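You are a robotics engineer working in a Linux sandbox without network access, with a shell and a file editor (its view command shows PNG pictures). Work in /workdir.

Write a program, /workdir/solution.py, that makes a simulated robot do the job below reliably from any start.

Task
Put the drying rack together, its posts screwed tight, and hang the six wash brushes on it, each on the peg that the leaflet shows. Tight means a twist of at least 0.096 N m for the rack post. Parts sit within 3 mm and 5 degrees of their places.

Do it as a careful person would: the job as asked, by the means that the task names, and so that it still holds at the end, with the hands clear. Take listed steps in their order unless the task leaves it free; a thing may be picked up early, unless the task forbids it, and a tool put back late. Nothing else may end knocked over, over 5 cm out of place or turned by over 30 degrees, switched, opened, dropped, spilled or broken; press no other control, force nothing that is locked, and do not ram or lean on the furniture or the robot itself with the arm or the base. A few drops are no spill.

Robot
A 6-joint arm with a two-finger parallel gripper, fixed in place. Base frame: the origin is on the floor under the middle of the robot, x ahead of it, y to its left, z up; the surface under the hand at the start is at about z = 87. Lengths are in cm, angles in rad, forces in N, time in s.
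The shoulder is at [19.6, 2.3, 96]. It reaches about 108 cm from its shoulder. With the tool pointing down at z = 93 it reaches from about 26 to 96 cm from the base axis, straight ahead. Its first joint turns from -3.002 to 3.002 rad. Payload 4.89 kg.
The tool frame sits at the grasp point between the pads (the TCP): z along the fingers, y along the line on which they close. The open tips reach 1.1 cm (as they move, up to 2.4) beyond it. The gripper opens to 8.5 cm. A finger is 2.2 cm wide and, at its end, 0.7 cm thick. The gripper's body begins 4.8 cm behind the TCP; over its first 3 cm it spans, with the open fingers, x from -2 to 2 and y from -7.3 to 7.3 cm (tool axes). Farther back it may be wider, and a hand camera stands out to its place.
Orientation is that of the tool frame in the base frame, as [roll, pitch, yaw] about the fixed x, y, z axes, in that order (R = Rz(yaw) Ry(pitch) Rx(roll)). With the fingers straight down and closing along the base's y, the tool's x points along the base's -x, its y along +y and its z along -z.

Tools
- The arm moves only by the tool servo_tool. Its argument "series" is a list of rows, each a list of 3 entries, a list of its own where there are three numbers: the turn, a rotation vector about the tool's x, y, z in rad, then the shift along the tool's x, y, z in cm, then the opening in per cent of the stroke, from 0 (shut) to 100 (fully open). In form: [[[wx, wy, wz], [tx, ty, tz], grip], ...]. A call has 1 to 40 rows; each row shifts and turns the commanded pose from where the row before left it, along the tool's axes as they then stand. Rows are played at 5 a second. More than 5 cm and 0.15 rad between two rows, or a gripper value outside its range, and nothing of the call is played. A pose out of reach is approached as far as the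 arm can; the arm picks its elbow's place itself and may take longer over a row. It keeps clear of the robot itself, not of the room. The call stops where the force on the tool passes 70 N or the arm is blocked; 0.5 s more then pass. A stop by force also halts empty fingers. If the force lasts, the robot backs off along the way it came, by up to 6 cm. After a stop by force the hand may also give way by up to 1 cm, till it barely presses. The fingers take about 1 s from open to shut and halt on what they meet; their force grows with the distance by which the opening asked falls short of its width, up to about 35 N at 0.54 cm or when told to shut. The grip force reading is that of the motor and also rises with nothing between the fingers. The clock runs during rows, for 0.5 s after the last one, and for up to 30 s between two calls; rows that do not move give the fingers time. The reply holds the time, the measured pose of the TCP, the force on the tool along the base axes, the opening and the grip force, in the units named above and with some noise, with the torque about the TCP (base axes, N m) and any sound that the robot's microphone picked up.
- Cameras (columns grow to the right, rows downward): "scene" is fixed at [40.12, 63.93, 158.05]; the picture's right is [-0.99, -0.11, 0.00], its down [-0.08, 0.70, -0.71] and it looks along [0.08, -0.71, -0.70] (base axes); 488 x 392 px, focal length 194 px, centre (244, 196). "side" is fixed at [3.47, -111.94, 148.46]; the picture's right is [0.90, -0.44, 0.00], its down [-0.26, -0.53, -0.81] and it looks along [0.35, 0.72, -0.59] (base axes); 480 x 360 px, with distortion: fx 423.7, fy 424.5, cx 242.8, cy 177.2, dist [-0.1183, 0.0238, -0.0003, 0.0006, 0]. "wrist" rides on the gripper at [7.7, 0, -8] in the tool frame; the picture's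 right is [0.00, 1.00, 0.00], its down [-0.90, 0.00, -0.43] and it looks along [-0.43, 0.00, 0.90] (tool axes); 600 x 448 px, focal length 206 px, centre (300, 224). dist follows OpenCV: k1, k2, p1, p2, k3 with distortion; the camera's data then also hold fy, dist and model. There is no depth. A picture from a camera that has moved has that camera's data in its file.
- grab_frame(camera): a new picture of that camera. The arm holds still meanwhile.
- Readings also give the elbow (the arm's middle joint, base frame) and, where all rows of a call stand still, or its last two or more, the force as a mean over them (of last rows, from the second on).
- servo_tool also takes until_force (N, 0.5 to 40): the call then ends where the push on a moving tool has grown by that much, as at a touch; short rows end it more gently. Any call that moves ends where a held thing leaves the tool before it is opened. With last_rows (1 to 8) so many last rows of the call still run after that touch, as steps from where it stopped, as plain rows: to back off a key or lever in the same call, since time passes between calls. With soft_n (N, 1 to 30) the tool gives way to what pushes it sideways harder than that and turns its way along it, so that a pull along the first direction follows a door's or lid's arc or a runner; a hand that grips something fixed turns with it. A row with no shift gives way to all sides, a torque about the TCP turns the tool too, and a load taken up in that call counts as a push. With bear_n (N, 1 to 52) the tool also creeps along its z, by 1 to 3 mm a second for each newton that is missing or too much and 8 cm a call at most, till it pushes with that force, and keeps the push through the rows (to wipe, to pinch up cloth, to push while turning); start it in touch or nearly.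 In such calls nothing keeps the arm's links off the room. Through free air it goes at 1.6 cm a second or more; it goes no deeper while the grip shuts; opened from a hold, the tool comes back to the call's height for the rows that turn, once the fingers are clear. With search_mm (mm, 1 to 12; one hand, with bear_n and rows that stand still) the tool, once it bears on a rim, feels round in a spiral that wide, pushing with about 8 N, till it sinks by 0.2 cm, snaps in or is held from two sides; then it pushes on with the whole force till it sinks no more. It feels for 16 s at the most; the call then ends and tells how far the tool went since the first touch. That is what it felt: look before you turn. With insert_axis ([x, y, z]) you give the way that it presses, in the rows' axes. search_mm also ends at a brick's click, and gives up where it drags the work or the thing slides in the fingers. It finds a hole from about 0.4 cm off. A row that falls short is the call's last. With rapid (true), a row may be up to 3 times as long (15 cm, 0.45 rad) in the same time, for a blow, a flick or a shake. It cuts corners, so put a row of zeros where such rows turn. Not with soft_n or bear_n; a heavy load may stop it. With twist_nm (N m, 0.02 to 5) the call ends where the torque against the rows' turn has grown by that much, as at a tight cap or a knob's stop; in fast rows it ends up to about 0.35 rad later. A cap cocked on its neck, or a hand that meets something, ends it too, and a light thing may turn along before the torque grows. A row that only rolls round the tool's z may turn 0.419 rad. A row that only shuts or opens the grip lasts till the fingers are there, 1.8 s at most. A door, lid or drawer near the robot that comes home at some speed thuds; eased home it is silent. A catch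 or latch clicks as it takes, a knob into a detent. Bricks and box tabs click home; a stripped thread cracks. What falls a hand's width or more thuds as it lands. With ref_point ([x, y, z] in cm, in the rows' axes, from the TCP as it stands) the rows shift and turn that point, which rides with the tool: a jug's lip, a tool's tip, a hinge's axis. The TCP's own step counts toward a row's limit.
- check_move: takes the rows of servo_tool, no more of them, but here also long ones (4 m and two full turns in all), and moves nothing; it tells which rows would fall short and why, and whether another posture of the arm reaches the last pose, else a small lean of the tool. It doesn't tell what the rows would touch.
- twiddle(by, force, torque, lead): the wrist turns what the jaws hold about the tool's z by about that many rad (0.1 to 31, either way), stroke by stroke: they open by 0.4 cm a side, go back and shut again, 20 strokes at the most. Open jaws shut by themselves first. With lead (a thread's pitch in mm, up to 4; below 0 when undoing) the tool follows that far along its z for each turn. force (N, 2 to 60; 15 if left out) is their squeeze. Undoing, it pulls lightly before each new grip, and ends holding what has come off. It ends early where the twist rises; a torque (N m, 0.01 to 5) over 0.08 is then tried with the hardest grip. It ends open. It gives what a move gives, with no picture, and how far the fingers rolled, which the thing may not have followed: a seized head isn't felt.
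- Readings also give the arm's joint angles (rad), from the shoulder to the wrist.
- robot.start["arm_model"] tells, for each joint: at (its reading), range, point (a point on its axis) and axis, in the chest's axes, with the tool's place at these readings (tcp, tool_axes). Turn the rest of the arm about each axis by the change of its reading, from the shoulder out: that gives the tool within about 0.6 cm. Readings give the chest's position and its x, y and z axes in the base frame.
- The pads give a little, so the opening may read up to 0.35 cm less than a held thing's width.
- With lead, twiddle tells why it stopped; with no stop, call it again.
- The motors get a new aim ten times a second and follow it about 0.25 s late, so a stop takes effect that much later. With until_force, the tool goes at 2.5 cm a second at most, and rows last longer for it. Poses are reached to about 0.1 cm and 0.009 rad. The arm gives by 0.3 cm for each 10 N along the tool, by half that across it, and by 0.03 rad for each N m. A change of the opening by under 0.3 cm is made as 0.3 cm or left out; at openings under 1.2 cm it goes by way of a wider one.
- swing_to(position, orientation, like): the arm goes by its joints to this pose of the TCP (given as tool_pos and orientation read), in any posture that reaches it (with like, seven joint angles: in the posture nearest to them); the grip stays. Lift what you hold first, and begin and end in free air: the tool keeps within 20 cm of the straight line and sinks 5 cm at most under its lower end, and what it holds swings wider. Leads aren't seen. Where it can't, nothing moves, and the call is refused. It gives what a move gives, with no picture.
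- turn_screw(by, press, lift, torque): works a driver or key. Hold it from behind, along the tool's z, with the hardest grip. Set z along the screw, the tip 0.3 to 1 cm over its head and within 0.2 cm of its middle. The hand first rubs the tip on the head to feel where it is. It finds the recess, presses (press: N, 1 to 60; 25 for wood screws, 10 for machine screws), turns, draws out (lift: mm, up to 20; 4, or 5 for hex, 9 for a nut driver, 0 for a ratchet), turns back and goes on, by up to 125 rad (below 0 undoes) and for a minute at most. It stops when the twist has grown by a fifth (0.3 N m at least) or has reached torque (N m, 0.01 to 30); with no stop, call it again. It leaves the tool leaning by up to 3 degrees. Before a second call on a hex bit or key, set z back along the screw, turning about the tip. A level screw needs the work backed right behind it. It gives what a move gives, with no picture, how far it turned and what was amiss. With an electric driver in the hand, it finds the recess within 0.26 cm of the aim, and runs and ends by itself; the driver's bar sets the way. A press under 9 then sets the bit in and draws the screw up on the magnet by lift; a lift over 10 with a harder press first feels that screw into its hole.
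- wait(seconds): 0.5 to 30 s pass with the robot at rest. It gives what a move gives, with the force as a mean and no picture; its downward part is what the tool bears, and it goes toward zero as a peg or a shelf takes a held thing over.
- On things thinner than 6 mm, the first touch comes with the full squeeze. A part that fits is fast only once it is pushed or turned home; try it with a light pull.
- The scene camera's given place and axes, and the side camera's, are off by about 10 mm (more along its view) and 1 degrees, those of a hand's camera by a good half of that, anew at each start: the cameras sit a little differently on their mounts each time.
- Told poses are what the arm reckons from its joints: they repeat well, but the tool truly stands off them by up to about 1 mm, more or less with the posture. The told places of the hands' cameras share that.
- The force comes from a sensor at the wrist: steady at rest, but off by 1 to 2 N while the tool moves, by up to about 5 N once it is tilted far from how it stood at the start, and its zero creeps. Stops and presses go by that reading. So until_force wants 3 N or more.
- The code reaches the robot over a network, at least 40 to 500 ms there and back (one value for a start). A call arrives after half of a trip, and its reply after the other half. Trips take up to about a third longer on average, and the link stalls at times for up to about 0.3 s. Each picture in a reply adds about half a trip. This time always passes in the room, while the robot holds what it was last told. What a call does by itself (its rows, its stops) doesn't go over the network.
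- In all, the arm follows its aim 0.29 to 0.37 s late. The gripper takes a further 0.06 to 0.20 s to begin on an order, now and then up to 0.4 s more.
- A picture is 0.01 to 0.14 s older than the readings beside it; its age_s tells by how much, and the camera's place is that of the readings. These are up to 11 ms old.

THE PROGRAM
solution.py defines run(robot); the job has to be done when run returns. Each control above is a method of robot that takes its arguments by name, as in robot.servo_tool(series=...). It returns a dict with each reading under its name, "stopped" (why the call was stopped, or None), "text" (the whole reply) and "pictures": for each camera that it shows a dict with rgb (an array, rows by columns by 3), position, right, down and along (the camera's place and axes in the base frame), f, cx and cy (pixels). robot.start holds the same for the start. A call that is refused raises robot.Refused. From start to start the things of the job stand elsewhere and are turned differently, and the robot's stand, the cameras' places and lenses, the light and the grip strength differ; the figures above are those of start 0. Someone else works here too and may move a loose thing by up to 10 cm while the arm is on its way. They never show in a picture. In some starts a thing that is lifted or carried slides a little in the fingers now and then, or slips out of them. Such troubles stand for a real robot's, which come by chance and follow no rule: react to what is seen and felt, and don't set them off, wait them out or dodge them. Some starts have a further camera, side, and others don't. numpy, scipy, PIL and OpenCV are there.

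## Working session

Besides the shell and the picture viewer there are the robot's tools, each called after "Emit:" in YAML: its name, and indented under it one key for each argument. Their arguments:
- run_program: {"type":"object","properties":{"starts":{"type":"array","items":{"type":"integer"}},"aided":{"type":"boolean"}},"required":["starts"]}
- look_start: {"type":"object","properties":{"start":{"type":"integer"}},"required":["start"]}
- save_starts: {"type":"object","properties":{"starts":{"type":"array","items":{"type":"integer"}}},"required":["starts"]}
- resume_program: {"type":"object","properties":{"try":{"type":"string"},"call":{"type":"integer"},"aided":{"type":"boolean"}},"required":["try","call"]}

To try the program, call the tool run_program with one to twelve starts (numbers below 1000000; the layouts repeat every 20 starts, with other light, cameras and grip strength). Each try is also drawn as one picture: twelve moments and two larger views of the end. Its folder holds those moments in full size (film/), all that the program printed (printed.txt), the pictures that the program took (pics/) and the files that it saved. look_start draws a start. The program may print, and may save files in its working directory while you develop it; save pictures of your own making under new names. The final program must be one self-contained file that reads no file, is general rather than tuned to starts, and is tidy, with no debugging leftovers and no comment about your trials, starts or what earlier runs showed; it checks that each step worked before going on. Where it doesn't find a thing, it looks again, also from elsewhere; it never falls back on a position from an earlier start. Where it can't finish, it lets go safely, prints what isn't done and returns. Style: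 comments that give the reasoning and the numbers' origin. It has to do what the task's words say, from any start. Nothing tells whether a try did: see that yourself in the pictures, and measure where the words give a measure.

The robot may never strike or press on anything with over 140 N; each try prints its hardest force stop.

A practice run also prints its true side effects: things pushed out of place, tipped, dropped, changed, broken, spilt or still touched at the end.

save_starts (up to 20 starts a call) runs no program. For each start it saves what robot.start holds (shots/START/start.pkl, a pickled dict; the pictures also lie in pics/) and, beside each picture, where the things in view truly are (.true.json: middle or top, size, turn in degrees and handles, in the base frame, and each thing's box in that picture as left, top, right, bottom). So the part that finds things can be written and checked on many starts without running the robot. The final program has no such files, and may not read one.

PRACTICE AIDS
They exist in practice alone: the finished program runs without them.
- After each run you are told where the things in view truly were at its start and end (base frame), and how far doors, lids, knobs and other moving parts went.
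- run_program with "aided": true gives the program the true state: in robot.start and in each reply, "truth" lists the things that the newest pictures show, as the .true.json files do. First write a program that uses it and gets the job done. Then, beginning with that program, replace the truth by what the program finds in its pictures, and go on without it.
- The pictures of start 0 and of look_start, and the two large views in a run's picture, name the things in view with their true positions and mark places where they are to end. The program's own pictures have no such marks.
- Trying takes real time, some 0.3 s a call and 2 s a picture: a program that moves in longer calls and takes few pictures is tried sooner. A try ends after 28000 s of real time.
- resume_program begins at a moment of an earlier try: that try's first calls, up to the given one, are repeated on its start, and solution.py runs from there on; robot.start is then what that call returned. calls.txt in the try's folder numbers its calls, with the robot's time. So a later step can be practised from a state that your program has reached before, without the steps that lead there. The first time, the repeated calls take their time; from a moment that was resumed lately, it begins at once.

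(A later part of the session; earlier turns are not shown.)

```bash
cd /workdir && cat src/a_geom.py src/b_arm.py src/c_search.py
```

```text
"""Build the drying rack and hang its six brushes, by the wrist camera and by touch.

The steps are the leaflet's: the dishes into the base, the posts screwed tight, the rail onto the
posts, and the brushes onto its pegs. Each part is known by its edges and its colour, and is found
by fitting these to pictures; the first pictures, of the base, also tell where the camera truly
sits on the hand. Before a part goes in, one picture shows it in the fingers together with its
seat; another shows afterwards that it is there. A step that fails, as when a part slips or has
been moved, is begun again from what is then seen.
"""
import copy
import itertools

import cv2
import numpy as np
from scipy.linalg import eigh
from scipy.ndimage import gaussian_filter1d, gaussian_gradient_magnitude, maximum_filter, maximum_filter1d
from scipy.optimize import least_squares
from scipy.spatial.transform import Rotation

# ---------------------------------------------------------------------------------------------
# Poses: 4 x 4 matrices, cm and rad.
# ---------------------------------------------------------------------------------------------
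X, Y, Z = np.eye(3)
inv = np.linalg.inv
norm = np.linalg.norm


def pose(place=(0, 0, 0), turn=None):
    T = np.eye(4)
    T[:3, 3] = place
    if turn is not None:
        T[:3, :3] = turn
    return T


def shift(x=0.0, y=0.0, z=0.0):
    return pose((x, y, z))


def spin(axis, angle):
    return pose(turn=Rotation.from_rotvec(np.multiply(axis, angle)).as_matrix())


def nudge(step):
    """The small move given as three shifts and a rotation vector."""
    return pose(step[:3], Rotation.from_rotvec(step[3:]).as_matrix())


def step_between(A, B):
    """The step, in A's axes, for which A @ nudge(step) is B."""
    D = inv(A) @ B
    return np.r_[D[:3, 3], Rotation.from_matrix(D[:3, :3]).as_rotvec()]


def apply(T, points):
    return np.asarray(points, float) @ T[:3, :3].T + T[:3, 3]


def unit(v):
    return v / np.maximum(norm(v, axis=-1, keepdims=True), 1e-9)


def wrap(angle):
    return (angle + np.pi) % (2 * np.pi) - np.pi


def heading(T):
    return np.arctan2(T[1, 0], T[0, 0])


def level(x, y, z, yaw):
    return shift(x, y, z) @ spin(Z, yaw)


def bearing(v):
    return np.arctan2(v[1], v[0])


def apart(A, B):
    return norm(A[:3, 3] - B[:3, 3])


def lean(T):
    """The angle between a pose's z and the vertical."""
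    return np.arccos(np.clip(T[2, 2], -1, 1))


def block(low, high, T=np.eye(4)):
    """A box between two corners in T's axes, as its middle's pose and its half sizes."""
    low, high = np.array(low, float), np.array(high, float)
    return T @ pose((low + high) / 2), (high - low) / 2


# Fingers straight down, with the camera on the side of the x axis.
DOWN = spin(X, np.pi)


# ---------------------------------------------------------------------------------------------
# The arm: kinematics, and moves given as poses in the base frame.
# ---------------------------------------------------------------------------------------------
class Trouble(Exception):
    """A step did not go as it should; the message says what was seen or felt."""


class Missing(Trouble):
    """A thing was looked for all over the desk, and not found."""


class Chain:
    """The six joints, in the posture that the arm starts in: elbow up, wrist not flipped."""

    def __init__(self, start):
        model = start["arm_model"]
        point = np.array(model["point"], float) + start["chest position"]
        axis = np.array(model["axis"], float)
        across = axis[1]

        def in_plane(v):
            return norm(v - across * (v @ across))

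        wrist = point[5] + axis[5] * ((point[6] - point[5]) @ axis[5])
        self.foot = point[0]
        self.upper, self.fore = in_plane(point[3] - point[1]), in_plane(point[4] - point[3])
        self.elbow_side = (point[3] - point[0]) @ across
        self.wrist_side = (wrist - point[0]) @ across
        self.wrist_link = in_plane(wrist - point[4])
        self.hand = norm(np.array(model["tcp"]) + start["chest position"] - wrist)
        self.low, self.high = np.array(model["range"], float)[[0, 1, 3, 4, 5, 6]].T

    def joints(self, T):
        """The joint angles for a pose of the TCP, or None where the arm is too short."""
        z = T[:3, 2]
        wrist = T[:3, 3] - self.hand * z - self.foot
        radius = np.hypot(wrist[0], wrist[1])
        if radius < self.wrist_side + 1:
            return None
        q1 = np.arctan2(wrist[1], wrist[0]) - np.arcsin(self.wrist_side / radius)
        out, across = self._plane(q1)
        q5 = np.arccos(np.clip(-z @ across, -1, 1))
        link = unit(np.cross(z, across))
        ahead, up = (wrist - self.wrist_link * link) @ out, (wrist - self.wrist_link * link)[2]
        bend = (ahead ** 2 + up ** 2 - self.upper ** 2 - self.fore ** 2) / (2 * self.upper * self.fore)
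        if abs(bend) > 1:
            return None
        q3 = np.arccos(bend)
        q2 = np.arctan2(ahead, up) - np.arctan2(self.fore * np.sin(q3), self.upper + self.fore * bend)
        q4 = q2 + q3 - np.arctan2(-link[2], link @ out)
        q6 = np.arctan2(np.cross(-link, T[:3, 0]) @ z, -link @ T[:3, 0])
        return np.array([q1, q2, q3, q4, q5, q6])

    def spare(self, q):
        """How far the joint nearest to its limit is from it."""
        return -1.0 if q is None else min((q - self.low).min(), (self.high - q).min())

    def radius(self, z):
        """How far from the foot the tool gets pointing down at height z, with the elbow bent by 0.4 rad."""
        stretch = np.cos(0.4 / 2) * (self.upper + self.fore)
        return np.hypot(np.sqrt(stretch ** 2 - (z + self.hand - self.foot[2]) ** 2) + self.wrist_link, self.wrist_side)

    def turn(self, q):
        """The tool's axes at these joint angles."""
        out, across = self._plane(q[0])
        pitch = q[1] + q[2] - q[3]
        link = np.cos(pitch) * out - np.sin(pitch) * Z
        z = np.sin(q[4]) * np.cross(across, link) - np.cos(q[4]) * across
        x = -np.cos(q[5]) * link - np.sin(q[5]) * np.cross(z, link)
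        return np.c_[x, np.cross(z, x), z]

    def spheres(self, T, q):
        """Rows of x, y, z and radius that cover the forearm and the wrist."""
        out, across = self._plane(q[0])
        wrist = T[:3, 3] - self.hand * T[:3, 2]
        middle = wrist - self.wrist_link * unit(np.cross(T[:3, 2], across))
        fore_end = middle - (self.wrist_side - self.elbow_side) * across
        elbow = self.foot + self.upper * (np.sin(q[1]) * out + np.cos(q[1]) * Z) + self.elbow_side * across
        links = ((wrist, middle, 3), (middle, fore_end, 4), (fore_end, elbow, 9))
        centres = np.vstack([np.linspace(a, b, count) for a, b, count in links])
        return np.c_[centres, np.full(len(centres), 5.8)]

    @staticmethod
    def _plane(q1):
        return np.array([np.cos(q1), np.sin(q1), 0]), np.array([-np.sin(q1), np.cos(q1), 0])


STROKE = 8.5  # cm between the open fingers


class Arm:
    """Keeps the readings and the commanded pose, from which the rows of each call go on."""

    def __init__(self, robot):
        self.robot = robot
        self.chain = Chain(robot.start)
        self.read(robot.start)
        self.aim = self.T.copy()
        self.opening = min(100 * self.width / STROKE, 100.0)

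    def read(self, reply):
        self.reply = reply
        self.T = pose(reply["tool_pos"], Rotation.from_euler("xyz", reply["orientation"]).as_matrix())
        self.force = np.array(reply["contact_force"], float)
        self.width = float(reply["grip_width"])
        self.stopped = reply.get("stopped") or ""
        self.emptied = "left the tool" in self.stopped
        return reply

    def adopt(self, reply):
        """Take the readings of a call that moved the commanded pose by itself."""
        self.read(reply)
        self.aim = self.T.copy()
        return reply

    def play(self, poses, settle=1, **options):
        """Go through these poses, one a row. True unless the call was stopped."""
        rows = []
        for T in list(poses) + [poses[-1] if len(poses) else self.aim] * settle:
            step = step_between(self.aim, T)
            rows.append([step[3:].tolist(), step[:3].tolist(), self.opening])
            self.aim = T
        for first in range(0, len(rows), 40):
            self.read(self.robot.servo_tool(series=rows[first:first + 40], **options))
            if self.stopped:
                self.aim = self.T.copy()
                if self.emptied:
                    raise Trouble("it slipped out of the fingers")
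                return False
        return True

    def way(self, start, goal, stride=3.0, swing=0.12):
        """Poses along the straight line, turning the way round that the last joint allows."""
        a, b = self.chain.joints(start), self.chain.joints(goal)
        step = step_between(start, goal)
        if a is None or b is None or (norm(step[3:]) < 0.3 and abs(b[5] - a[5]) < np.pi):
            def turn(s):
                return (start @ nudge(step * s))[:3, :3]
        else:
            def turn(s):
                return self.chain.turn(a + (b - a) * s)
        fine = Rotation.from_matrix([turn(s) for s in np.linspace(0, 1, 13)])
        angle = 12 * (fine[:-1].inv() * fine[1:]).magnitude().max()
        count = int(np.ceil(max(apart(start, goal) / stride, angle / swing, 1)))
        return [pose(start[:3, 3] + (goal[:3, 3] - start[:3, 3]) * s, turn(s))
                for s in np.arange(1, count) / count] + [goal]

    def route(self, goals, **pace):
        poses = [self.aim]
        for goal in goals:
            poses += self.way(poses[-1], goal, **pace)
        return poses[1:]

    def go(self, *goals, **pace):
        """A move through free air. If it meets something, the hand goes a little way back."""
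        poses = [self.aim] + self.route(goals, **pace)
        if not self.play(poses[1:]) or apart(self.T, goals[-1]) > 0.6:
            why = self.stopped or "it fell %.1f cm short" % apart(self.T, goals[-1])
            self.aim = self.T.copy()
            if norm(self.force) > 20 or "force" in why:
                off = [norm(step_between(self.T, T) * (1, 1, 1, 20, 20, 20)) for T in poses]  # the hand is 20 cm long
                came = poses[:1 + int(np.argmin(off))]
                self.play(self.route(came[-2:][::-1], stride=1.0))
            raise Trouble("the arm did not get through: %s" % why.split(";")[0])
        # The arm stands within half a step (0.05 cm, 0.0045 rad) of its aim. Any more is sag or
        # drift, which the next move is to make good.
        gap, turn = self.T[:3, 3] - self.aim[:3, 3], step_between(self.aim, self.T)[3:]
        self.aim = pose(gap - np.clip(gap, -0.06, 0.06)) @ self.aim @ spin(turn - np.clip(turn, -0.006, 0.006), 1)

    def feel(self, goal, force, stride=0.3):
        """A slow move that ends at a touch. True if it touched."""
        return not self.play(self.route([goal], stride=stride, swing=0.03), until_force=force)

    def fingers(self, width):
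        self.opening = float(np.clip(100 * width / STROKE, 0, 100))
        self.play([], settle=2)
        return self.width


def edge_field(rgb):
    """For each pixel how sure an edge is (0 to 1) and, as an angle doubled, which way it faces."""
    smooth = cv2.GaussianBlur(rgb, (0, 0), 0.7)
    light = cv2.GaussianBlur(rgb.mean(2), (0, 0), 2.5) + 25.0
    change = (cv2.Sobel(smooth, -1, 1, 0) + 1j * cv2.Sobel(smooth, -1, 0, 1)) / 8
    grey = change.mean(2, keepdims=True)
    doubled = ((grey + 2.0 * (change - grey)) ** 2).mean(2) / light ** 2
    return doubled / (np.abs(doubled) + 0.035 ** 2)


def peaks(score, size):
    """The indices of the highest local maxima, best first."""
    found = np.argwhere((score == maximum_filter(score, size, mode="wrap")) & (score > -0.15))
    return found[np.argsort(-score[tuple(found.T)])[:40]]


def grid(centre, half, pitch, z):
    ticks = np.arange(-half, half, pitch)
    x, y = np.meshgrid(centre[0] + ticks, centre[1] + ticks)
    return np.dstack([x, y, np.full_like(x, z)])


def search_lying(part, lying, views, centre, half):
    """Likely poses of a part that rests as `lying` has it, but anywhere and turned any way.

    The views are redrawn as a plan at the height of the part's upper edges, and the part's
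    drawing, edges and paint, is slid and turned over that plan.
    """
    pitch = part.grain
    table = moved(lying, part.edges.table)
    place, way, radius = table[:, :3], table[:, 3:6], table[:, 12]
    place = place + radius[:, None] * unit(np.cross(way, Z))
    upper = (np.abs(way[:, 2]) < 0.5) & ((radius != 0) | (table[:, 8] > 0.5) | (table[:, 11] > 0.3))
    place, way = place[upper], way[upper]
    middle = np.r_[(place.min(0) + place.max(0))[:2] / 2, 0]
    paint = apply(lying, part.paint) - middle
    place = place - middle

    places = grid(centre, half, pitch, place[:, 2].mean())
    plan, cover = np.zeros(places.shape, np.float32), np.zeros(places.shape[:2], np.float32)
    for view in views:
        rgb = view.colours(places)
        shown = cv2.erode(view.shows(places).astype(np.uint8), np.ones((5, 5), np.uint8))
        field = edge_field(rgb)
        plan += shown[..., None] * np.dstack([field.real, field.imag, part.likeness(tone(rgb) - view.wood) - 1])
        cover += shown
    plan /= np.maximum(cover, 1)[..., None]

    reach = int(norm(place[:, :2], axis=1).max() / pitch) + 2
    plan = cv2.copyMakeBorder(plan, reach, reach, reach, reach, cv2.BORDER_CONSTANT)
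    span = np.pi if part.even else 2 * np.pi
    yaws = np.linspace(0, span, int(span * reach / 2.5), endpoint=False)
    scores = np.zeros((len(yaws), *cover.shape), np.float32)
    for k, yaw in enumerate(yaws):
        drawing = np.zeros((2 * reach + 1, 2 * reach + 1, 3), np.float32)
        facing = -np.exp(2j * (np.arctan2(way[:, 1], way[:, 0]) + yaw)) / len(place)
        for points, layer, value in ((place, 0, facing.real), (place, 1, facing.imag), (paint, 2, 0.5 / len(paint))):
            cell = np.rint(apply(spin(Z, yaw), points) / pitch).astype(int) + reach
            np.add.at(drawing, (cell[:, 1], cell[:, 0], layer), value)
        scores[k] = cv2.matchTemplate(plan, drawing, cv2.TM_CCORR)
    return [level(*places[row, column, :2], 0, yaws[k]) @ pose(-middle) @ lying
            for k, row, column in peaks(scores, (9, 15, 15))]


def search_standing(radius, low, high, views, centre, half):
    """Likely places of an upright rod: where both its flanks lie on edges in all the views."""
    places = grid(centre, half, 0.25, 0.0)
    total, cover = np.zeros(places.shape[:2]), np.zeros(places.shape[:2])
    for view in views:
        field = edge_field(view.rgb)
        field = np.dstack([field.real, field.imag, view.free()]).astype(np.float32)
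        flank = radius * unit(np.cross(places - view.camera[:3, 3], Z))
        for side in (-1, 1):
            ends = [view.pixels(places + side * flank + z * Z) for z in (low, high)]
            run = (ends[1] - ends[0]) @ (1, 1j)
            facing = -np.conj(run / np.maximum(np.abs(run), 20)) ** 2
            for z in np.linspace(low, high, 8):
                seen = view.colours(places + side * flank + z * Z, field)
                total += seen[..., 2] * ((seen[..., 0] + 1j * seen[..., 1]) * facing).real
                cover += seen[..., 2]
    score = total / np.maximum(cover, 0.7 * 16 * len(views))
    return [places[row, column, :2] for row, column in peaks(score, 9)]
```

```bash
cd /workdir && cat src/c_vision.py
```

```text
# ---------------------------------------------------------------------------------------------
# Seeing: the parts' edges are fitted to pictures of the wrist camera.
# ---------------------------------------------------------------------------------------------
def tone(rgb):
    """Brightness, redness and blueness as logarithms, so that light and cast only add to them."""
    logs = np.log(np.maximum(rgb, 0) + 8.0)
    return np.stack([logs.mean(-1), logs[..., 0] - logs[..., 1], logs[..., 2] - logs[..., 1]], -1)


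def sharpened(rgb):
    """The picture with the lens's blur taken out, so that its edges score alike in any camera.

    Smoothed by s pixels, an edge that is blurred by b slopes as 1 / hypot(b, s). So two
    smoothings of the strongest edges tell b, and a Wiener filter undoes it.
    """
    fine, coarse = (gaussian_gradient_magnitude(rgb.mean(2), s) for s in (0.8, 2.0))
    ridge = (coarse == maximum_filter(coarse, (1, 5))) | (coarse == maximum_filter(coarse, (5, 1)))
    strong = ridge & (coarse >= np.percentile(coarse[ridge], 90))
    ratio = max(np.median(fine[strong] / (coarse[strong] + 1e-6)) ** 2, 1.1)
    blur_squared = np.clip((2.0 ** 2 - ratio * 0.8 ** 2) / (ratio - 1), 0, 1.2)
    waves = (2 * np.pi * np.fft.fftfreq(15)) ** 2
    passed = np.exp(-0.5 * blur_squared * (waves[:, None] + waves))
    kernel = np.fft.fftshift(np.fft.ifft2(1.015 * passed / (passed ** 2 + 0.015)).real)
    return np.clip(cv2.filter2D(rgb, -1, kernel, borderType=cv2.BORDER_REPLICATE), 0, 255)


class View:
    """One picture of the wrist camera, with where the hand was and how wide it stood."""

    def __init__(self, picture, hand, width, lens):
        rgb = np.asarray(picture["rgb"])
        self.f = float(picture["f"])
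        self.centre = np.array([picture["cx"], picture["cy"]], float) - 0.5  # pixel middles
        if picture.get("dist") is not None:
            fy = picture.get("fy", self.f)
            given = np.array([[self.f, 0, self.centre[0]], [0, fy, self.centre[1]], [0, 0, 1]])
            square = np.array([[self.f, 0, self.centre[0]], [0, self.f, self.centre[1]], [0, 0, 1]])
            rgb = cv2.undistort(rgb, given, np.asarray(picture["dist"], float), None, square)
        self.rgb = sharpened(rgb.astype(np.float32))
        self.hand, self.width = hand, width
        self.lens, self.screens, self._masks = lens, [], {}
        tones = tone(self.rgb[::4, ::4]).reshape(-1, 3)
        # Light wood is about 1.2 times as red, and 0.7 times as blue, as it is green.
        wooden = (tones[:, 0] > np.log(70)) & (np.abs(tones[:, 1:] - (0.25, -0.38)) < (0.17, 0.2)).all(1)
        self.wood = np.median(tones[wooden] if wooden.mean() > 0.02 else tones, axis=0)

    @property
    def camera(self):
        return self.hand @ self.lens.mount

    def pixels(self, points):
        q = apply(inv(self.camera), points)
        return self.f * q[..., :2] / np.maximum(q[..., 2:], 0.3) + self.centre

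    def sample(self, uv, image=None):
        uv = np.clip(uv, -1e4, 1e4).astype(np.float32)
        return cv2.remap(self.rgb if image is None else image, uv[..., 0], uv[..., 1],
                         cv2.INTER_LINEAR, borderMode=cv2.BORDER_CONSTANT)

    def free(self):
        """Where the picture shows the room and not the gripper or its own border."""
        key = (self.lens.mount.tobytes(), self.lens.doubt_px)
        if key not in self._masks:
            mask = np.zeros(self.rgb.shape[:2], np.uint8)
            for corners in gripper_blocks(self.width):
                uv = np.clip(self.pixels(apply(self.hand, corners)), -4000, 4000)
                cv2.fillConvexPoly(mask, cv2.convexHull(np.round(uv).astype(np.int32)), 1)
            grow = 2 * self.lens.doubt_px + 1
            mask = cv2.dilate(mask, np.ones((grow, grow), np.uint8))
            mask[:3] = mask[-3:] = mask[:, :3] = mask[:, -3:] = 1
            self._masks.clear()
            self._masks[key] = 1 - mask
        return self._masks[key]

    def behind(self, blocks):
        """The same view, in which these boxes hide what lies behind them."""
        view = copy.copy(self)
        view.screens = blocks
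        return view

    def shows(self, points):
        shown = (apply(inv(self.camera), points)[..., 2] > 1.0) & (self.colours(points, self.free()) > 0)
        if self.screens:
            into = inv(np.array([middle for middle, _ in self.screens]))
            # A point right beside a box's outline would be drawn onto that outline.
            half = np.array([half for _, half in self.screens])[:, None] + 0.12
            eye = (into @ self.camera[:, 3])[:, None, :3]
            ray = (points - self.camera[:3, 3]) @ into[:, :3, :3].transpose(0, 2, 1) + 1e-9
            cuts = np.array([(-half - eye) / ray, (half - eye) / ray])
            enter, leave = cuts.min(0).max(-1), cuts.max(0).min(-1)
            shown &= ~((enter < leave) & (enter < 1) & (leave > 0)).any(0)
        return shown

    def colours(self, points, image=None):
        uv = self.pixels(points)
        return self.sample(uv, image) if uv.ndim == 3 else self.sample(uv[None], image)[0]


class Lens:
    """The wrist camera's place on the hand: as told at first, then as calibrated."""

    def __init__(self, mount):
        self.told = self.mount = mount
        self.doubt_px = 22  # 1 cm at the fingers' distance, until the camera is calibrated


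def told_camera(picture):
    axes = np.array([picture["right"], picture["down"], picture["along"]], float).T
    return pose(picture["position"], Rotation.from_matrix(axes).as_matrix())


def box(xs, ys, zs):
    return np.array(list(itertools.product(xs, ys, zs)), float)


def tip_reach(width):
    """How far the finger tips stand beyond the TCP: they swing on 5.7 cm links."""
    return -3.25 + np.sqrt(5.65 ** 2 - min(max(width / 2 - 0.6, -0.6), 3.7) ** 2)


def gripper_blocks(width):
    """Convex blocks, in the tool's axes, that cover what the camera sees of the gripper."""
    half, tip = width / 2, tip_reach(width)
    blocks = [np.vstack([box((-1.9, 1.9), (-1.7, 1.7), (-5.2,)), box((-2.0, 2.6), (-3.2, 3.2), (-6.3,)),
                         box((-2.0, 3.7), (-3.7, 3.7), (-9.0,))])]
    for side in (1, -1):
        flip = np.array([1, side, 1])
        pad = box((-1.1, 1.1), (half, half + 0.75), (tip - 3.8, tip))
        back = np.vstack([box((-0.8, 0.8), (half + 0.5, half + 1.25), (tip - 0.8,)),
                          box((-1.3, 1.3), (half + 0.3, half + 2.2), (tip - 3.8,))])
        knuckle = box((-1.5, 1.5), (half + 0.1, half + 3.0), (tip - 5.2, tip - 3.7))
        links = np.vstack([box((-1.9, 1.9), (half + 0.1, half + 3.0), (tip - 4.9,)),
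                           box((-1.9, 1.9), (0.6, 7.0), (-8.5,))])
        blocks += [block * flip for block in (pad, back, knuckle, links)]
    return blocks


class Edges:
    """Points along a part's edges, in its own axes.

    Each has its place, the edge's direction, and the outward normals of the two faces that meet
    there. The second normal is as long as its face is wide. A point with a radius lies on the
    axis of a round piece and stands for that piece's outline, whichever way it is seen.
    """

    def __init__(self, *tables):
        self.table = np.vstack(tables)
        self.place, self.way, self.top, self.side = (self.table[:, i:i + 3] for i in (0, 3, 6, 9))
        self.radius = self.table[:, 12]

    def where(self, keep):
        return Edges(self.table[keep])


def outline(corners, z, up=1, side=0.0, closed=True, pitch=0.2):
    """Edge points of a counter-clockwise outline on a face at height z that looks up or down."""
    corners = np.asarray(corners, float)
    if closed:
        corners = np.vstack([corners, corners[:1]])
    run = np.r_[0, np.cumsum(norm(np.diff(corners, axis=0), axis=1))]
    count = max(int(round(run[-1] / pitch)), 1)
    at = (np.arange(count) + 0.5) * run[-1] / count
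    piece = np.searchsorted(run, at) - 1
    way = unit(corners[piece + 1] - corners[piece])
    table = np.zeros((count, 13))
    table[:, :2] = corners[piece] + way * (at - run[piece])[:, None]
    table[:, 2], table[:, 3:5], table[:, 8] = z, way, up
    table[:, 9], table[:, 10] = way[:, 1] * side, -way[:, 0] * side
    return table


def prism(corners, low, high, **options):
    return np.vstack([outline(corners, high, 1, high - low, **options),
                      outline(corners, low, -1, high - low, **options)])


def rod(start, end, radius, end_radius=None, pitch=0.2):
    start, end = np.asarray(start, float), np.asarray(end, float)
    count = max(int(round(norm(end - start) / pitch)), 1)
    at = (np.arange(count) + 0.5) / count
    table = np.zeros((count, 13))
    table[:, :3] = start + at[:, None] * (end - start)
    table[:, 3:6] = unit(end - start)
    table[:, 12] = radius + at * ((radius if end_radius is None else end_radius) - radius)
    other = table.copy()
    other[:, 12] *= -1
    return np.vstack([table, other])


def moved(T, table):
    out = table.copy()
    out[:, :3] = apply(T, table[:, :3])
    for i in (3, 6, 9):
        out[:, i:i + 3] = table[:, i:i + 3] @ T[:3, :3].T
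    return out


def arc(x, y, radius, start=0.0, end=2 * np.pi, count=24):
    angles = np.linspace(start, end, count + 1)
    return np.c_[x + radius * np.cos(angles), y + radius * np.sin(angles)]


def circle(x, y, radius):
    return arc(x, y, radius)[:-1]


def oblong(length, width, radius=0.0, x=0.0, y=0.0):
    return np.vstack([arc(x + i * (length / 2 - radius), y + j * (width / 2 - radius), radius,
                          k * np.pi / 2, (k + 1) * np.pi / 2, 6 if radius else 0)
                      for k, (i, j) in enumerate(((1, 1), (-1, 1), (-1, -1), (1, -1)))])


PROFILE_STEP = 0.5  # pixels between samples across an edge


class Trace:
    """A part's visible edges as one view would show them, and the contrast found across them."""

    def __init__(self, edges, T, view, reach):
        eye = apply(inv(T), view.camera[:3, 3])
        sight = eye - edges.place
        distance = norm(sight, axis=1)
        across = np.cross(edges.way, unit(sight))
        slant = norm(across, axis=1)
        ratio = np.clip(edges.radius / np.maximum(distance * slant, 1e-6), -1, 1)
        toward = np.cross(unit(across), edges.way)
        points = edges.place + edges.radius[:, None] * (
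            unit(across) * np.sqrt(1 - ratio ** 2)[:, None] + toward * ratio[:, None])
        top_seen = (sight * edges.top).sum(1) > 0.1 * distance
        side_px = view.f * (sight * edges.side).sum(1) / distance ** 2
        # Two edges under 2 px apart blur into one, which lies on neither of them.
        crease = np.where(top_seen, (side_px < 0.4) | (side_px > 2.0), side_px > 2.0)
        seen = np.where(edges.radius != 0, slant > 0.25, crease & (slant > 0.1))
        self.seen = seen & view.shows(apply(T, points))
        self.count = int(self.seen.sum())
        if not self.count:
            return
        points, way = points[self.seen], edges.way[self.seen]
        self.uv = view.pixels(apply(T, points))
        along = unit(view.pixels(apply(T, points + 0.01 * way)) - self.uv)
        self.normal = np.c_[along[:, 1], -along[:, 0]]

        # Pixels across the edge for each step of the part.
        to_camera = inv(view.camera) @ T
        q = apply(to_camera, points)
        slope = view.f / q[:, 2:] * np.c_[self.normal, -(self.normal * q[:, :2]).sum(1) / q[:, 2]]
        slope = slope @ to_camera[:3, :3]
        self.by_part = np.c_[slope, np.cross(points, slope)]

        self.half = int(np.ceil(reach / PROFILE_STEP)) + 2
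        offsets = np.arange(-self.half, self.half + 1) * PROFILE_STEP
        line = self.uv[:, None] + offsets[None, :, None] * self.normal[:, None]
        colour = sum(view.sample(line + k * along[:, None]) for k in (-1, 0, 1)) / 3
        change = gaussian_filter1d(colour, 1.2, axis=1, order=1, mode="nearest") / PROFILE_STEP
        # Shadows change brightness alone, so a change of hue counts for more.
        grey = change.mean(2, keepdims=True)
        self.slope = norm(grey + 2.0 * (change - grey), axis=2) / np.sqrt(3)
        light = gaussian_filter1d(colour.mean(2), 5.0, axis=1, mode="nearest")
        contrast = self.slope / (light + 25.0)
        usable = view.sample(line, view.free()) > 0
        self.strength = usable * contrast ** 2 / (contrast ** 2 + 0.03 ** 2)
        self.peak = np.zeros_like(usable)
        self.peak[:, 1:-1] = ((self.slope[:, 1:-1] >= self.slope[:, :-2])
                              & (self.slope[:, 1:-1] > self.slope[:, 2:]))

    def nearest(self, spread):
        """For each point the offset in pixels of the likeliest edge, and that edge's strength."""
        offsets = np.arange(-self.half, self.half + 1) * PROFILE_STEP
        merit = self.peak * self.strength * np.sqrt(self.slope) * np.exp(-0.5 * (offsets / spread) ** 2)
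        best = np.clip(merit.argmax(1), 1, len(offsets) - 2)
        rows = np.arange(self.count)
        before, at, after = (self.slope[rows, best + k] for k in (-1, 0, 1))
        fine = np.clip(0.5 * (before - after) / np.minimum(before - 2 * at + after, -1e-6), -1, 1)
        return offsets[best] + fine * PROFILE_STEP, self.strength[rows, best] * self.peak[rows, best]

    def merit(self, steps, blur):
        """How much edge the points would lie on after each of these steps of the part."""
        ridge = maximum_filter1d(self.peak * self.strength, 1 + 2 * int(blur / PROFILE_STEP / 2), axis=1)
        ridge = gaussian_filter1d(ridge, max(blur / PROFILE_STEP / 2, 1.0), axis=1)
        index = np.rint(steps @ self.by_part.T / PROFILE_STEP).astype(int) + self.half
        return ridge[np.arange(self.count), np.clip(index, 0, 2 * self.half)].sum(1)


def traces(pairs, T, reach):
    found = (Trace(edges, T, view, reach) for edges, view in pairs)
    return [trace for trace in found if trace.count]


def weights(offset, strength, spread):
    return strength / (1 + (offset / (0.5 * spread)) ** 2) ** 2


class Fit:
    """A part's pose, the share of its edges that is found there, and how many points were in view and found."""

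    def __init__(self, T, support=0.0, count=0, hits=0.0):
        self.T, self.support, self.count, self.hits = T, support, count, hits
        self.sureness = np.zeros((6, 6))  # the inverse covariance of a step from T
        self.likeness = 1.0  # how well the colour agrees

    @property
    def score(self):
        return self.support * min(self.count / 60, 1)

    @property
    def good(self):
        """A thing is still there if its edges are: they score 0.5 to 0.9, and grain, shadows or
        other things under 0.45."""
        return self.score > 0.47

    @property
    def merit(self):
        """In a search the colour counts as well."""
        return self.score * min(self.likeness / 0.55, 1)


def fit(pairs, T, doubt):
    """Fit a part to pairs of edges and a view. `doubt` is how far off T may be, in each of its six freedoms."""
    doubt = np.asarray(doubt, float)
    start, random = T, np.random.default_rng(0)
    # A random search, narrowing round its best tries, gets past the neighbouring edges that
    # would trap a descent.
    for scale in (1.0, 0.3):
        probe = traces(pairs, T, 1.0)
        if not probe:
            return Fit(start)
        swing = np.percentile(np.concatenate([norm(t.by_part * doubt, axis=1) for t in probe]), 80) * scale
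        if swing < 0.5:
            break
        found, steps = traces(pairs, T, min(2 * swing + 2, 60)), np.zeros((1, 6))
        for width in (1.0, 0.4, 0.2, 0.1):
            tries = np.repeat(steps, 1200 // len(steps), axis=0)
            steps = np.vstack([steps, tries + random.uniform(-1, 1, tries.shape) * doubt * scale * width])
            steps = np.clip(steps, -1.2 * doubt * scale, 1.2 * doubt * scale)
            merit = sum(t.merit(steps, 0.25 * swing * width) for t in found)
            steps = steps[np.argsort(1.5 * ((steps / np.maximum(doubt, 1e-6)) ** 2).sum(1) - merit)[:40]]
        T = T @ nudge(steps[0])
    for spread in (1.5, 1.0, 1.0, 0.7, 0.7):
        stiff = np.diag(1 / np.maximum(doubt, 1e-5) ** 2)
        normal, right = stiff.copy(), -stiff @ step_between(start, T)
        for trace in traces(pairs, T, 3.0):
            offset, strength = trace.nearest(spread)
            w = weights(offset, strength, spread) / 0.5 ** 2
            normal += trace.by_part.T @ (trace.by_part * w[:, None])
            right += trace.by_part.T @ (w * offset)
        T = T @ nudge(np.linalg.solve(normal, right))
    found = rate(pairs, T)
    found.sureness = normal - stiff
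    return found


def rate(pairs, T):
    """A long part that has moved along itself still matches its long edges. So the share of all
    edges that are found is averaged with that of the edges across the worst direction."""
    found = traces(pairs, T, 3.0)
    if not found:
        return Fit(T)
    offset, strength = (np.concatenate(column) for column in zip(*(trace.nearest(0.7) for trace in found)))
    hit = strength * np.exp(-0.5 * (offset / 0.6) ** 2)
    across, few = unit(np.vstack([trace.by_part[:, :3] for trace in found])), 4 * np.eye(3)
    worst = eigh(across.T * hit @ across + few * hit.mean(), across.T @ across + few)[0][0]
    return Fit(T, (hit.mean() + worst) / 2, len(hit), hit.sum())


def calibrate(lens, T, sightings, height_doubt=10.0):
    """Find the camera's true place on the hand from sightings, pairs of a view and a fit, of a
    thing that lies level near T. With the right mount they all tell of the same pose.

    Returns that pose and the number of sightings that agree with it.
    """
    # The arm's own errors, 0.04 cm and 0.002 rad, bound what one view can tell.
    floor = np.diag(np.repeat([0.04, 0.002], 3) ** 2)
    roots = [np.linalg.cholesky(inv(inv(found.sureness + 1e-3 * np.eye(6)) + floor)).T for _, found in sightings]
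    seen = [(view.hand, inv(view.camera) @ found.T, root) for (view, found), root in zip(sightings, roots)]

    def placed(p):
        return shift(*p[6:9]) @ T @ spin(Z, p[9])

    def misfit(p):
        mount = lens.mount @ nudge(p[:6])
        # The told place is good to about 0.8 cm and 0.012 rad.
        told = np.r_[step_between(lens.told, mount) / np.repeat([0.8, 0.012], 3), p[8] / height_doubt]
        return np.concatenate([told] + [root @ step_between(sighted, inv(hand @ mount) @ placed(p))
                                        for hand, sighted, root in seen])

    p = least_squares(misfit, np.zeros(10), x_scale="jac").x
    p = least_squares(misfit, p, x_scale="jac", loss="cauchy", f_scale=2.0).x
    agreeing = int((norm(misfit(p)[7:].reshape(-1, 6), axis=1) < 6).sum())
    lens.mount = lens.mount @ nudge(p[:6])
    return placed(p), agreeing
```

```bash
cd /workdir && cat src/d_parts.py src/e_room.py
```

```text
# ---------------------------------------------------------------------------------------------
# The parts. Sizes were measured in close pictures of them, in cm.
# ---------------------------------------------------------------------------------------------
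WHITE = np.array([0.3, -0.15, 0.16])  # its tone, less that of the table


class Part:
    """What a kind of thing looks like, the boxes that it fills, and how it may be held.

    `paint` are points on its plain faces and `tint` is their tone less the table's. `rests` are
    the ways in which it lies on the table, the best first. `even` says that half a turn about z
    leaves it the same. `grain` is the step, in cm, of a search for it.
    """

    def __init__(self, name, edges, boxes, paint, tint, grips=(), rests=(np.eye(4),), even=False, grain=0.25):
        self.name, self.edges, self.boxes = name, Edges(edges), boxes
        self.paint, self.tint = np.array(paint, float), np.array(tint)
        self.grips, self.rests, self.even, self.grain = grips, rests, even, grain
        self.middle = (np.min(boxes, axis=(0, 1)) + np.max(boxes, axis=(0, 1))) / 2
        self.size = np.ptp(boxes, axis=(0, 1))

    def likeness(self, tones):
        """Shade changes brightness by a half, and glare takes a tone a good part of the way to white."""
        spread = np.r_[0.5, np.full(2, 0.07 + 0.25 * norm(self.tint[1:]))]
        tints = (self.tint, self.tint + 0.3 * (WHITE - self.tint))
        return np.exp(-0.5 * np.minimum(*((((tones - tint) / spread) ** 2).sum(-1) for tint in tints)))

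    def astray(self, A, B):
        """How far the part at pose A is from filling its place at pose B."""
        return norm(apply(A, self.paint)[:, None] - apply(B, self.paint), axis=2).min(1).max()

    def blocks(self, T):
        return [block(low, high, T) for low, high in self.boxes]


class Grip:
    """The tool's pose T in a part's axes, with the widths that go with it.

    In `frame` the fingers close along y, lean about y and reach down to the point `low`. They
    come open by `opening` from `clear` cm away, and then are told the width `shut`. A `rough`
    grip may roll the part as it shuts, so it only serves to lay that part down properly.
    """

    def __init__(self, low, width, opening, lean=0.0, flip=0.0, shut=0.0, clear=5.0, frame=np.eye(4), rough=False):
        tips = shift(*low) @ shift(z=1.1 * abs(np.sin(lean)))
        self.place = apply(frame, low)
        self.T = frame @ tips @ spin(Y, lean) @ spin(Z, flip) @ DOWN @ shift(z=-tip_reach(width))
        self.width, self.opening, self.shut, self.clear, self.rough = width, opening, shut, clear, rough


FLIPS = (0.0, np.pi)  # the camera to one side or the other
LEANS = (0.0, 0.35, -0.35)  # leaning gains 7 cm of reach
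ROUND = np.radians([0, 30, -30, 60, -60, 90, -90, 120, -120, 150, -150, 180])

# Base: origin under its middle, x to the right as seen from the front, y toward the studs. It
# is wider than the gripper opens, so it is held by the wall between its recesses, as near to its
# middle as the fingers fit; once the dishes are in, their end walls are pinched with it.
BASE_TOP, STUD_TOP, RECESS_FLOOR = 2.0, 3.2, 1.3
STUDS = ((-7.6, 2.4), (7.6, 2.4))
RECESSES = ((-5.8, -1.7), (5.8, -1.7))
BASE = Part(
    "base",
    np.vstack([prism(oblong(24.4, 9.8, 0.62), 0.4, BASE_TOP, pitch=0.3)]  # it stands on feet
              + [outline(oblong(11.16, 4.14, 0, x, y)[::-1], BASE_TOP, side=0.8, pitch=0.3) for x, y in RECESSES]
              + [rod((x, y, BASE_TOP + 0.1), (x, y, STUD_TOP - 0.2), 0.22, pitch=0.1) for x, y in STUDS]),
    [((-12.2, -4.9, 0), (12.2, 4.9, BASE_TOP))]
    + [((x - 0.25, y - 0.25, BASE_TOP), (x + 0.25, y + 0.25, STUD_TOP)) for x, y in STUDS],
    box(np.linspace(-11, 11, 23), (1.0, 1.6, 3.2, 4.2, -4.3), (BASE_TOP,)), (-0.6, -0.17, 0.21),
    [Grip((-0.97, 0, RECESS_FLOOR + 0.12), 0.44, 2.5, flip=flip, clear=4.0, frame=spin(Z, np.pi / 2))
     for flip in FLIPS],
    grain=0.4)
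FILLED_BASE_GRIPS = [Grip((-1.7, 0, RECESS_FLOOR + 0.5), 0.9, 2.8, lean, flip, clear=4.0, frame=spin(Z, np.pi / 2))
                     for lean in (0, 0.2, -0.2) for flip in FLIPS]

# Dish: origin under its middle, x along it. It is held across its width, or, where the fingers
# don't fit round it, by one of its walls. The tips stay above the recess, which is 0.7 cm deep.
DISH_TOP = 1.7
DISH = Part(
    "dish",
    np.vstack([outline(oblong(11.0, 4.0, 0.5), DISH_TOP, side=1.4), outline(oblong(10.9, 3.9, 0.5), 0.05, -1, side=1.4),
               outline(oblong(10.5, 3.5, 0.28)[::-1], DISH_TOP, side=1.4)]),
    [((-5.5, -2, 0), (5.5, 2, DISH_TOP))],
    box(np.linspace(-4.5, 4.5, 13), (-1, 0, 1), (1.0,)), (0.3, -0.16, 0.18),
    [Grip((x, 0, 0.9), 4.0, 5.4, lean, flip, shut=3.6) for x in (0, 2.5, -2.5) for lean in LEANS for flip in FLIPS]
    + [Grip((0, y, 0.9), 0.25, 1.6, lean, flip, frame=spin(Z, k * np.pi / 2))
       for k, y in ((0, 1.87), (2, 1.87), (1, 5.37), (3, 5.37)) for lean in (0, 0.2, -0.2) for flip in FLIPS],
    [np.eye(4), shift(z=2.0) @ spin(X, np.pi / 2)], even=True, grain=0.2)

# Post: origin in the middle of its foot, z up to the brass pin. Standing, it is taken from above,
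# as deep as its pin allows; lying, it is taken from the side, with the camera toward its foot.
POST_SHOULDER, POST_TOP = 16.8, 18.8
POST = Part(
    "post",
    np.vstack([rod((0, 0, 1.5), (0, 0, POST_SHOULDER - 0.2), 0.99),
               outline(circle(0, 0, 0.95), POST_SHOULDER, side=3, pitch=0.15),
               outline(circle(0, 0, 1.0), 1.3, 0, side=3, pitch=0.07),  # where the wood meets the brass foot
               outline(circle(0, 0, 0.92), 0, -1, side=3, pitch=0.15),
               rod((0, 0, POST_SHOULDER + 0.2), (0, 0, POST_TOP - 0.4), 0.38, pitch=0.1),
               outline(circle(0, 0, 0.26), POST_TOP, side=1, pitch=0.1)]),
    [((-0.95, -0.95, 0), (0.95, 0.95, POST_SHOULDER)), ((-0.38, -0.38, POST_SHOULDER), (0.38, 0.38, POST_TOP))],
    box((0,), (0,), np.linspace(1, 16, 31)), (-0.2, 0.07, -0.15),
    [Grip((0, 0, POST_SHOULDER - 4.2), 2.0, 3.6, flip=flip, clear=7.2) for flip in ROUND]
    + [Grip((x, 0, -0.8), 2.0, 3.0, lean, flip, frame=spin(Y, -np.pi / 2))
       for flip in FLIPS[::-1] for x in (12, 9, 15, 6, 3) for lean in (0.35, 0.6, 0.1, -0.5)],
    [shift(z=1.0) @ spin(Y, np.pi / 2)])

# Holder: a slab with two pins, on which the posts stand at first.
HOLDER_TOP = 1.2
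HOLDER = Part(
    "holder", prism(oblong(12.0, 5.6), 0, HOLDER_TOP),
    [((-6, -2.8, 0), (6, 2.8, HOLDER_TOP)), ((-3.5, -0.3, 0), (3.5, 0.3, 2.3))],
    box(np.linspace(-5.3, 5.3, 11), (-2, 2), (HOLDER_TOP,)), (-0.85, 0.155, -0.1), even=True, grain=0.3)

# Rail: origin under the middle of the bar, x along it, the pegs pointing to -y. A finger fits
# between two pegs.
RAIL_TOP, RAIL_HALF, PEG_HEIGHT, PEG_LENGTH = 1.6, 1.2, 0.8, 3.1
PEGS = [(k - 2.5) * 3.8 for k in range(6)]
PEG = np.vstack([rod((0, 0, 0.3), (0, 0, 2.5), 0.19), rod((0, 0, 2.75), (0, 0, 3.07), 0.29, 0.12, pitch=0.1),
                 outline(circle(0, 0, 0.29), 2.73, side=0.5, pitch=0.12)])
RAIL = Part(
    "rail",
    np.vstack([prism(oblong(23.0, 2 * RAIL_HALF), 0.02, RAIL_TOP)]
              + [outline(circle(x, 0, 0.46), RAIL_TOP, pitch=0.1) for x, _ in STUDS]
              + [moved(shift(x, -RAIL_HALF, PEG_HEIGHT) @ spin(X, np.pi / 2), PEG) for x in PEGS]),
    [((-11.5, -RAIL_HALF, 0), (11.5, RAIL_HALF, RAIL_TOP))]
    + [((x - 0.2, -RAIL_HALF - PEG_LENGTH, 0.6), (x + 0.2, -RAIL_HALF, 1.0)) for x in PEGS],
    box(np.linspace(-6, 6, 13), (-0.6, 0, 0.6), (RAIL_TOP,)), (0.14, 0.01, -0.06),
    [Grip((x, 0, 0.28), 2.4, 4.0, lean, flip) for x in (0, 3.8, -3.8) for lean in (0, 0.25, -0.25) for flip in FLIPS],
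    [np.eye(4), shift(z=RAIL_HALF) @ spin(X, -np.pi / 2)])

# Brush: origin in the middle of its eye, x from the bristles to the eye, z through the flat side.
# At first the brushes lie across the two bars of a rest.
BRUSH_HALF, EYE_RADIUS, ON_REST = 0.33, 0.51, 1.55
REST_BARS = [((x - 0.5, -2.2, -ON_REST), (x + 0.5, 2.2, -0.35)) for x in (-1.15, -9.65)]


def brush(colour, width, length, tint):
    end, half = 0.94 - length, width / 2
    root, ferrule = end + 2.78, end + 4.62
    flank = np.array([(ferrule, half - 0.03), (ferrule + 0.55, half - 0.03), (ferrule + 2.05, 0.63),
                      (-4.5, 0.685), (-2.05, 0.59), (-0.52, 0.72)])
    handle = np.vstack([flank * (1, -1), arc(0, 0, 0.87, -2.2, 2.2)[1:-1], flank[::-1]])
    bristles = [(root, half - 0.04), (end, half - 0.06), (end, 0.06 - half), (root, 0.04 - half)]
    edges = [prism(handle, -BRUSH_HALF, BRUSH_HALF, closed=False, pitch=0.15),
             prism(circle(0, 0, EYE_RADIUS)[::-1], -BRUSH_HALF, BRUSH_HALF, pitch=0.08),
             outline(bristles, 0.1, closed=False)]
    for turn in (np.eye(4), spin(X, np.pi)):  # the ferrule's ends on each face and flank, and the handle's end
        edges += [moved(turn, outline([(x, -half), (x, half)], 0.31, closed=False)) for x in (root, ferrule)]
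        edges += [moved(turn @ spin(X, np.pi / 2), outline([(x, -0.27), (x, 0.27)], y, closed=False, pitch=0.1))
                  for x, y in ((root, half), (ferrule, half), (0.87, 0))]
    boxes = [((ferrule + 1.3, -0.7, -BRUSH_HALF), (0.9, 0.7, BRUSH_HALF)),
             ((end, -half, -BRUSH_HALF), (ferrule + 1.3, half, BRUSH_HALF))]
    # The handle's belly is gripped with a lean: hanging it, the hand then points a little down,
    # which keeps the wrist off its straight, singular posture. On the table the tips go less deep.
    grips = [Grip((x, 0, low), 1.37, 2.7, lean)
             for x in (-4.5, -3.0) for low in (-0.88, -0.2) for lean in (0.35, 0.5, 0.2, 0.65)]
    grips += [Grip((x, 0, -0.2), 1.37, 2.7, lean, flip)
              for x in (-4.5, -2.2) for lean in (0, -0.35, 0.35) for flip in FLIPS]
    paint = box(np.linspace(ferrule + 0.5, -1, 20), (-0.25, 0.25), (0,))
    return Part(colour + " brush", np.vstack(edges), boxes, paint, tint, grips,
                [shift(z=BRUSH_HALF), shift(z=1.0) @ spin(X, np.pi / 2)])


# In the order in which the leaflet shows them on the pegs, from left to right: widest first.
BRUSHES = [brush("red", 3.4, 15.1, (-0.75, 1.05, 0.02)), brush("yellow", 3.0, 14.7, (-0.42, 0.04, -1.4)),
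           brush("green", 2.6, 14.3, (-0.6, -0.78, -0.26)), brush("blue", 2.2, 13.9, (-0.58, -0.67, 0.78)),
           brush("white", 1.8, 13.5, (0.3, -0.14, 0.14)), brush("black", 1.4, 13.1, (-1.15, -0.11, 0.16))]

# Seats in the base's axes.
DISH_SEATS = [shift(x, y, RECESS_FLOOR) for x, y in RECESSES]
POST_SEATS = [shift(x, y, BASE_TOP) for x, y in STUDS]
RAIL_SEAT = shift(0, STUDS[0][1], BASE_TOP + POST_SHOULDER)
# Seats in the rail's axes: eye up, flat side to the front, and half way along the peg, as in the
# leaflet. The brushes' weight tips the rail, which swings them back a little: hence the 0.12 cm.
BRUSH_SEATS = [pose((x, -RAIL_HALF - PEG_LENGTH / 2 - 0.12, PEG_HEIGHT), np.c_[Z, -X, -Y]) for x in PEGS]
EYE_PLAY = 0.3  # cm by which a brush's eye hangs below the middle of its peg


# ---------------------------------------------------------------------------------------------
# Keeping clear: the arm is a set of spheres, what stands about is a set of boxes.
# ---------------------------------------------------------------------------------------------
# The robot's own camera mast and its head, triangulated in pictures of the scene camera. The
# mast is 4 cm thick, and the arm refuses to come within 1.5 cm of it.
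MAST = [block((-13.2, -20.4, 80), (-6.2, -13.4, 160)), block((-11, -21, 151), (3, -7, 162))]
PAST_MAST = -1.78  # rad: with the first joint over this, the elbow passes beside the mast


def hand_spheres(width):
    """Rows of x, y, z and radius, in the tool's axes: fingers, links, body and camera."""
    half, tip = width / 2, tip_reach(width)
    finger = [(x, half + 0.4, tip - back, 0.42) for x in (-0.75, 0, 0.75) for back in (0.38, 1.2)]
    finger += [(x, half + 0.65, tip - 1.45, 0.6) for x in (-0.4, 0.4)]  # the rib on its back
    finger += [(0, half + 1.0, tip - 2.6, 1.2), (0, half + 1.5, tip - 4.5, 1.8),
               (0, half / 2 + 3.0, -4.6, 2.2), (0, 4.3, -7.0, 2.5)]
    body = [(0, 0, -7.6, 3.0), (0, 0, -11.0, 4.2), (0, 0, -15.0, 4.2), (0, 0, -19.0, 4.5),
            (8.3, 0, -9.3, 2.9), (5.0, 0, -11.5, 2.2)]
    return np.vstack([finger, np.multiply(finger, (1, -1, 1, 1)), body])


def frame_points(blocks):
    """Spheres of no size over the boxes' edges and faces: they stand for a part that moves."""
    points = np.vstack([apply(middle, box(*[np.linspace(-h, h, 2 + int(2 * h / 1.7)) for h in half]))
                        for middle, half in blocks])
    return np.c_[points, np.zeros(len(points))]


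class Room:
    """Gaps between the arm, with what it holds, and a set of boxes, the first being the table."""

    MARGINS = (1.2, 0.55)  # cm, wished for and least: rows cut corners, and places are known only so well

    def __init__(self, arm, blocks, load=None, width=None):
        self.arm = arm
        self.reserve = 0.0  # rad that the joints keep in hand, beyond the least
        blocks = blocks + MAST
        self.into = np.array([inv(middle) for middle, _ in blocks])
        self.half = np.array([half for _, half in blocks])
        self.hand = hand_spheres(arm.width if width is None else width)
        if load is not None:
            self.hand = np.vstack([self.hand, load])

    def distances(self, spheres):
        """The gap from each box to the nearest of these spheres."""
        out = np.abs(spheres[:, :3] @ self.into[:, :3, :3].transpose(0, 2, 1)
                     + self.into[:, None, :3, 3]) - self.half[:, None]
        return (norm(np.maximum(out, 0), axis=2) + np.minimum(out.max(2), 0) - spheres[:, 3]).min(1)

    def grounded(self, T, z):
        """The pose moved up or down till the lowest point of the hand and its load is at height z."""
        return shift(z=z - (apply(T, self.hand[:, :3])[:, 2] - self.hand[:, 3]).min()) @ T

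    def gaps(self, T):
        """The gap to each box and the joint angles; None for a pose that the arm can't take, or
        only with its elbow or its wrist all but straight."""
        q = self.arm.chain.joints(T)
        if q is None or min(self.arm.chain.spare(q) - 0.03, q[2] - 0.28, abs(np.sin(q[4])) - 0.15) < self.reserve:
            return None, None
        hand = np.c_[apply(T, self.hand[:, :3]), self.hand[:, 3]]
        return self.distances(np.vstack([hand, self.arm.chain.spheres(T, q)])), q

    def gap(self, *poses):
        """The least gap at these poses; far below zero if one of them is out of reach. The table
        is known to within 0.1 cm, so any gap to it counts as ample."""
        least = np.inf
        for T in poses:
            gaps = self.gaps(T)[0]
            if gaps is None or gaps[0] < 0:
                return -100.0
            least = min(least, gaps[1:].min())
        return least

    def passes(self, start, goal, least):
        last = self.arm.chain.joints(start)
        for T in self.arm.way(start, goal, stride=1.2, swing=0.08):
            gaps, q = self.gaps(T)
            if gaps is None or (gaps < least).any() or (last is not None and np.abs(q - last).max() > 0.5):
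                return False
            last = q
        return True

    def path(self, start, goal, heights, stations):
        """The shortest clear way: straight, or backing off, rising and passing by a station."""
        here, there = self.gaps(start)[0], self.gaps(goal)[0]
        if there is None or there.min() < -0.1:
            return None
        # The hand may leave, or come to, a box that is nearer than the margin, but no nearer.
        nearest = there if here is None else np.minimum(here, there)
        nearest[-len(MAST):] = np.minimum(nearest[-len(MAST):], 0.15)  # its boxes include a margin

        def raised(T, z):
            return pose((T[0, 3], T[1, 3], max(T[2, 3], z)), T[:3, :3])

        ways = []
        for z, back, fore in itertools.product([0, *heights], (0, 6), (0, 6)):
            leave, come = start @ shift(z=-back), goal @ shift(z=-fore)
            a, b = raised(leave, z), raised(come, z)
            middles = [[], [pose(a[:3, 3], b[:3, :3])], [pose(b[:3, 3], a[:3, :3])]]
            for x, y in stations:
                spot = (x, y, max(a[2, 3], b[2, 3]))
                middles.append([pose(spot, a[:3, :3]), pose(spot, b[:3, :3])])
            ways += [[start, leave, a, *middle, b, come, goal] for middle in middles]
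        ways = [[start] + [b for a, b in zip(way, way[1:]) if not np.allclose(a, b)] for way in ways]
        ways.sort(key=lambda way: sum(apart(a, b) + 2.0 for a, b in zip(way, way[1:])))
        known = {}

        def clear(a, b, margin):
            key = a.tobytes(), b.tobytes(), margin
            if key not in known:
                known[key] = self.passes(a, b, np.minimum(nearest, margin) - 0.15)
            return known[key]

        return next((way[1:] or [goal] for margin in self.MARGINS for way in ways
                     if all(clear(a, b, margin) for a, b in zip(way, way[1:]))), None)


def hand_turn(side, tilt=0.0):
    """Fingers down with the camera toward the heading `side`, then tipped toward the camera."""
    return spin(Z, side) @ spin(Y, -tilt) @ DOWN


def gaze(mount, target, turn, distance):
    """The tool's pose that shows the target 15 degrees over the picture's middle, off the fingers."""
    sight = apply(mount, distance * np.array([0, -np.sin(0.26), np.cos(0.26)]))
    return pose(np.asarray(target) - turn[:3, :3] @ sight, turn[:3, :3])
```

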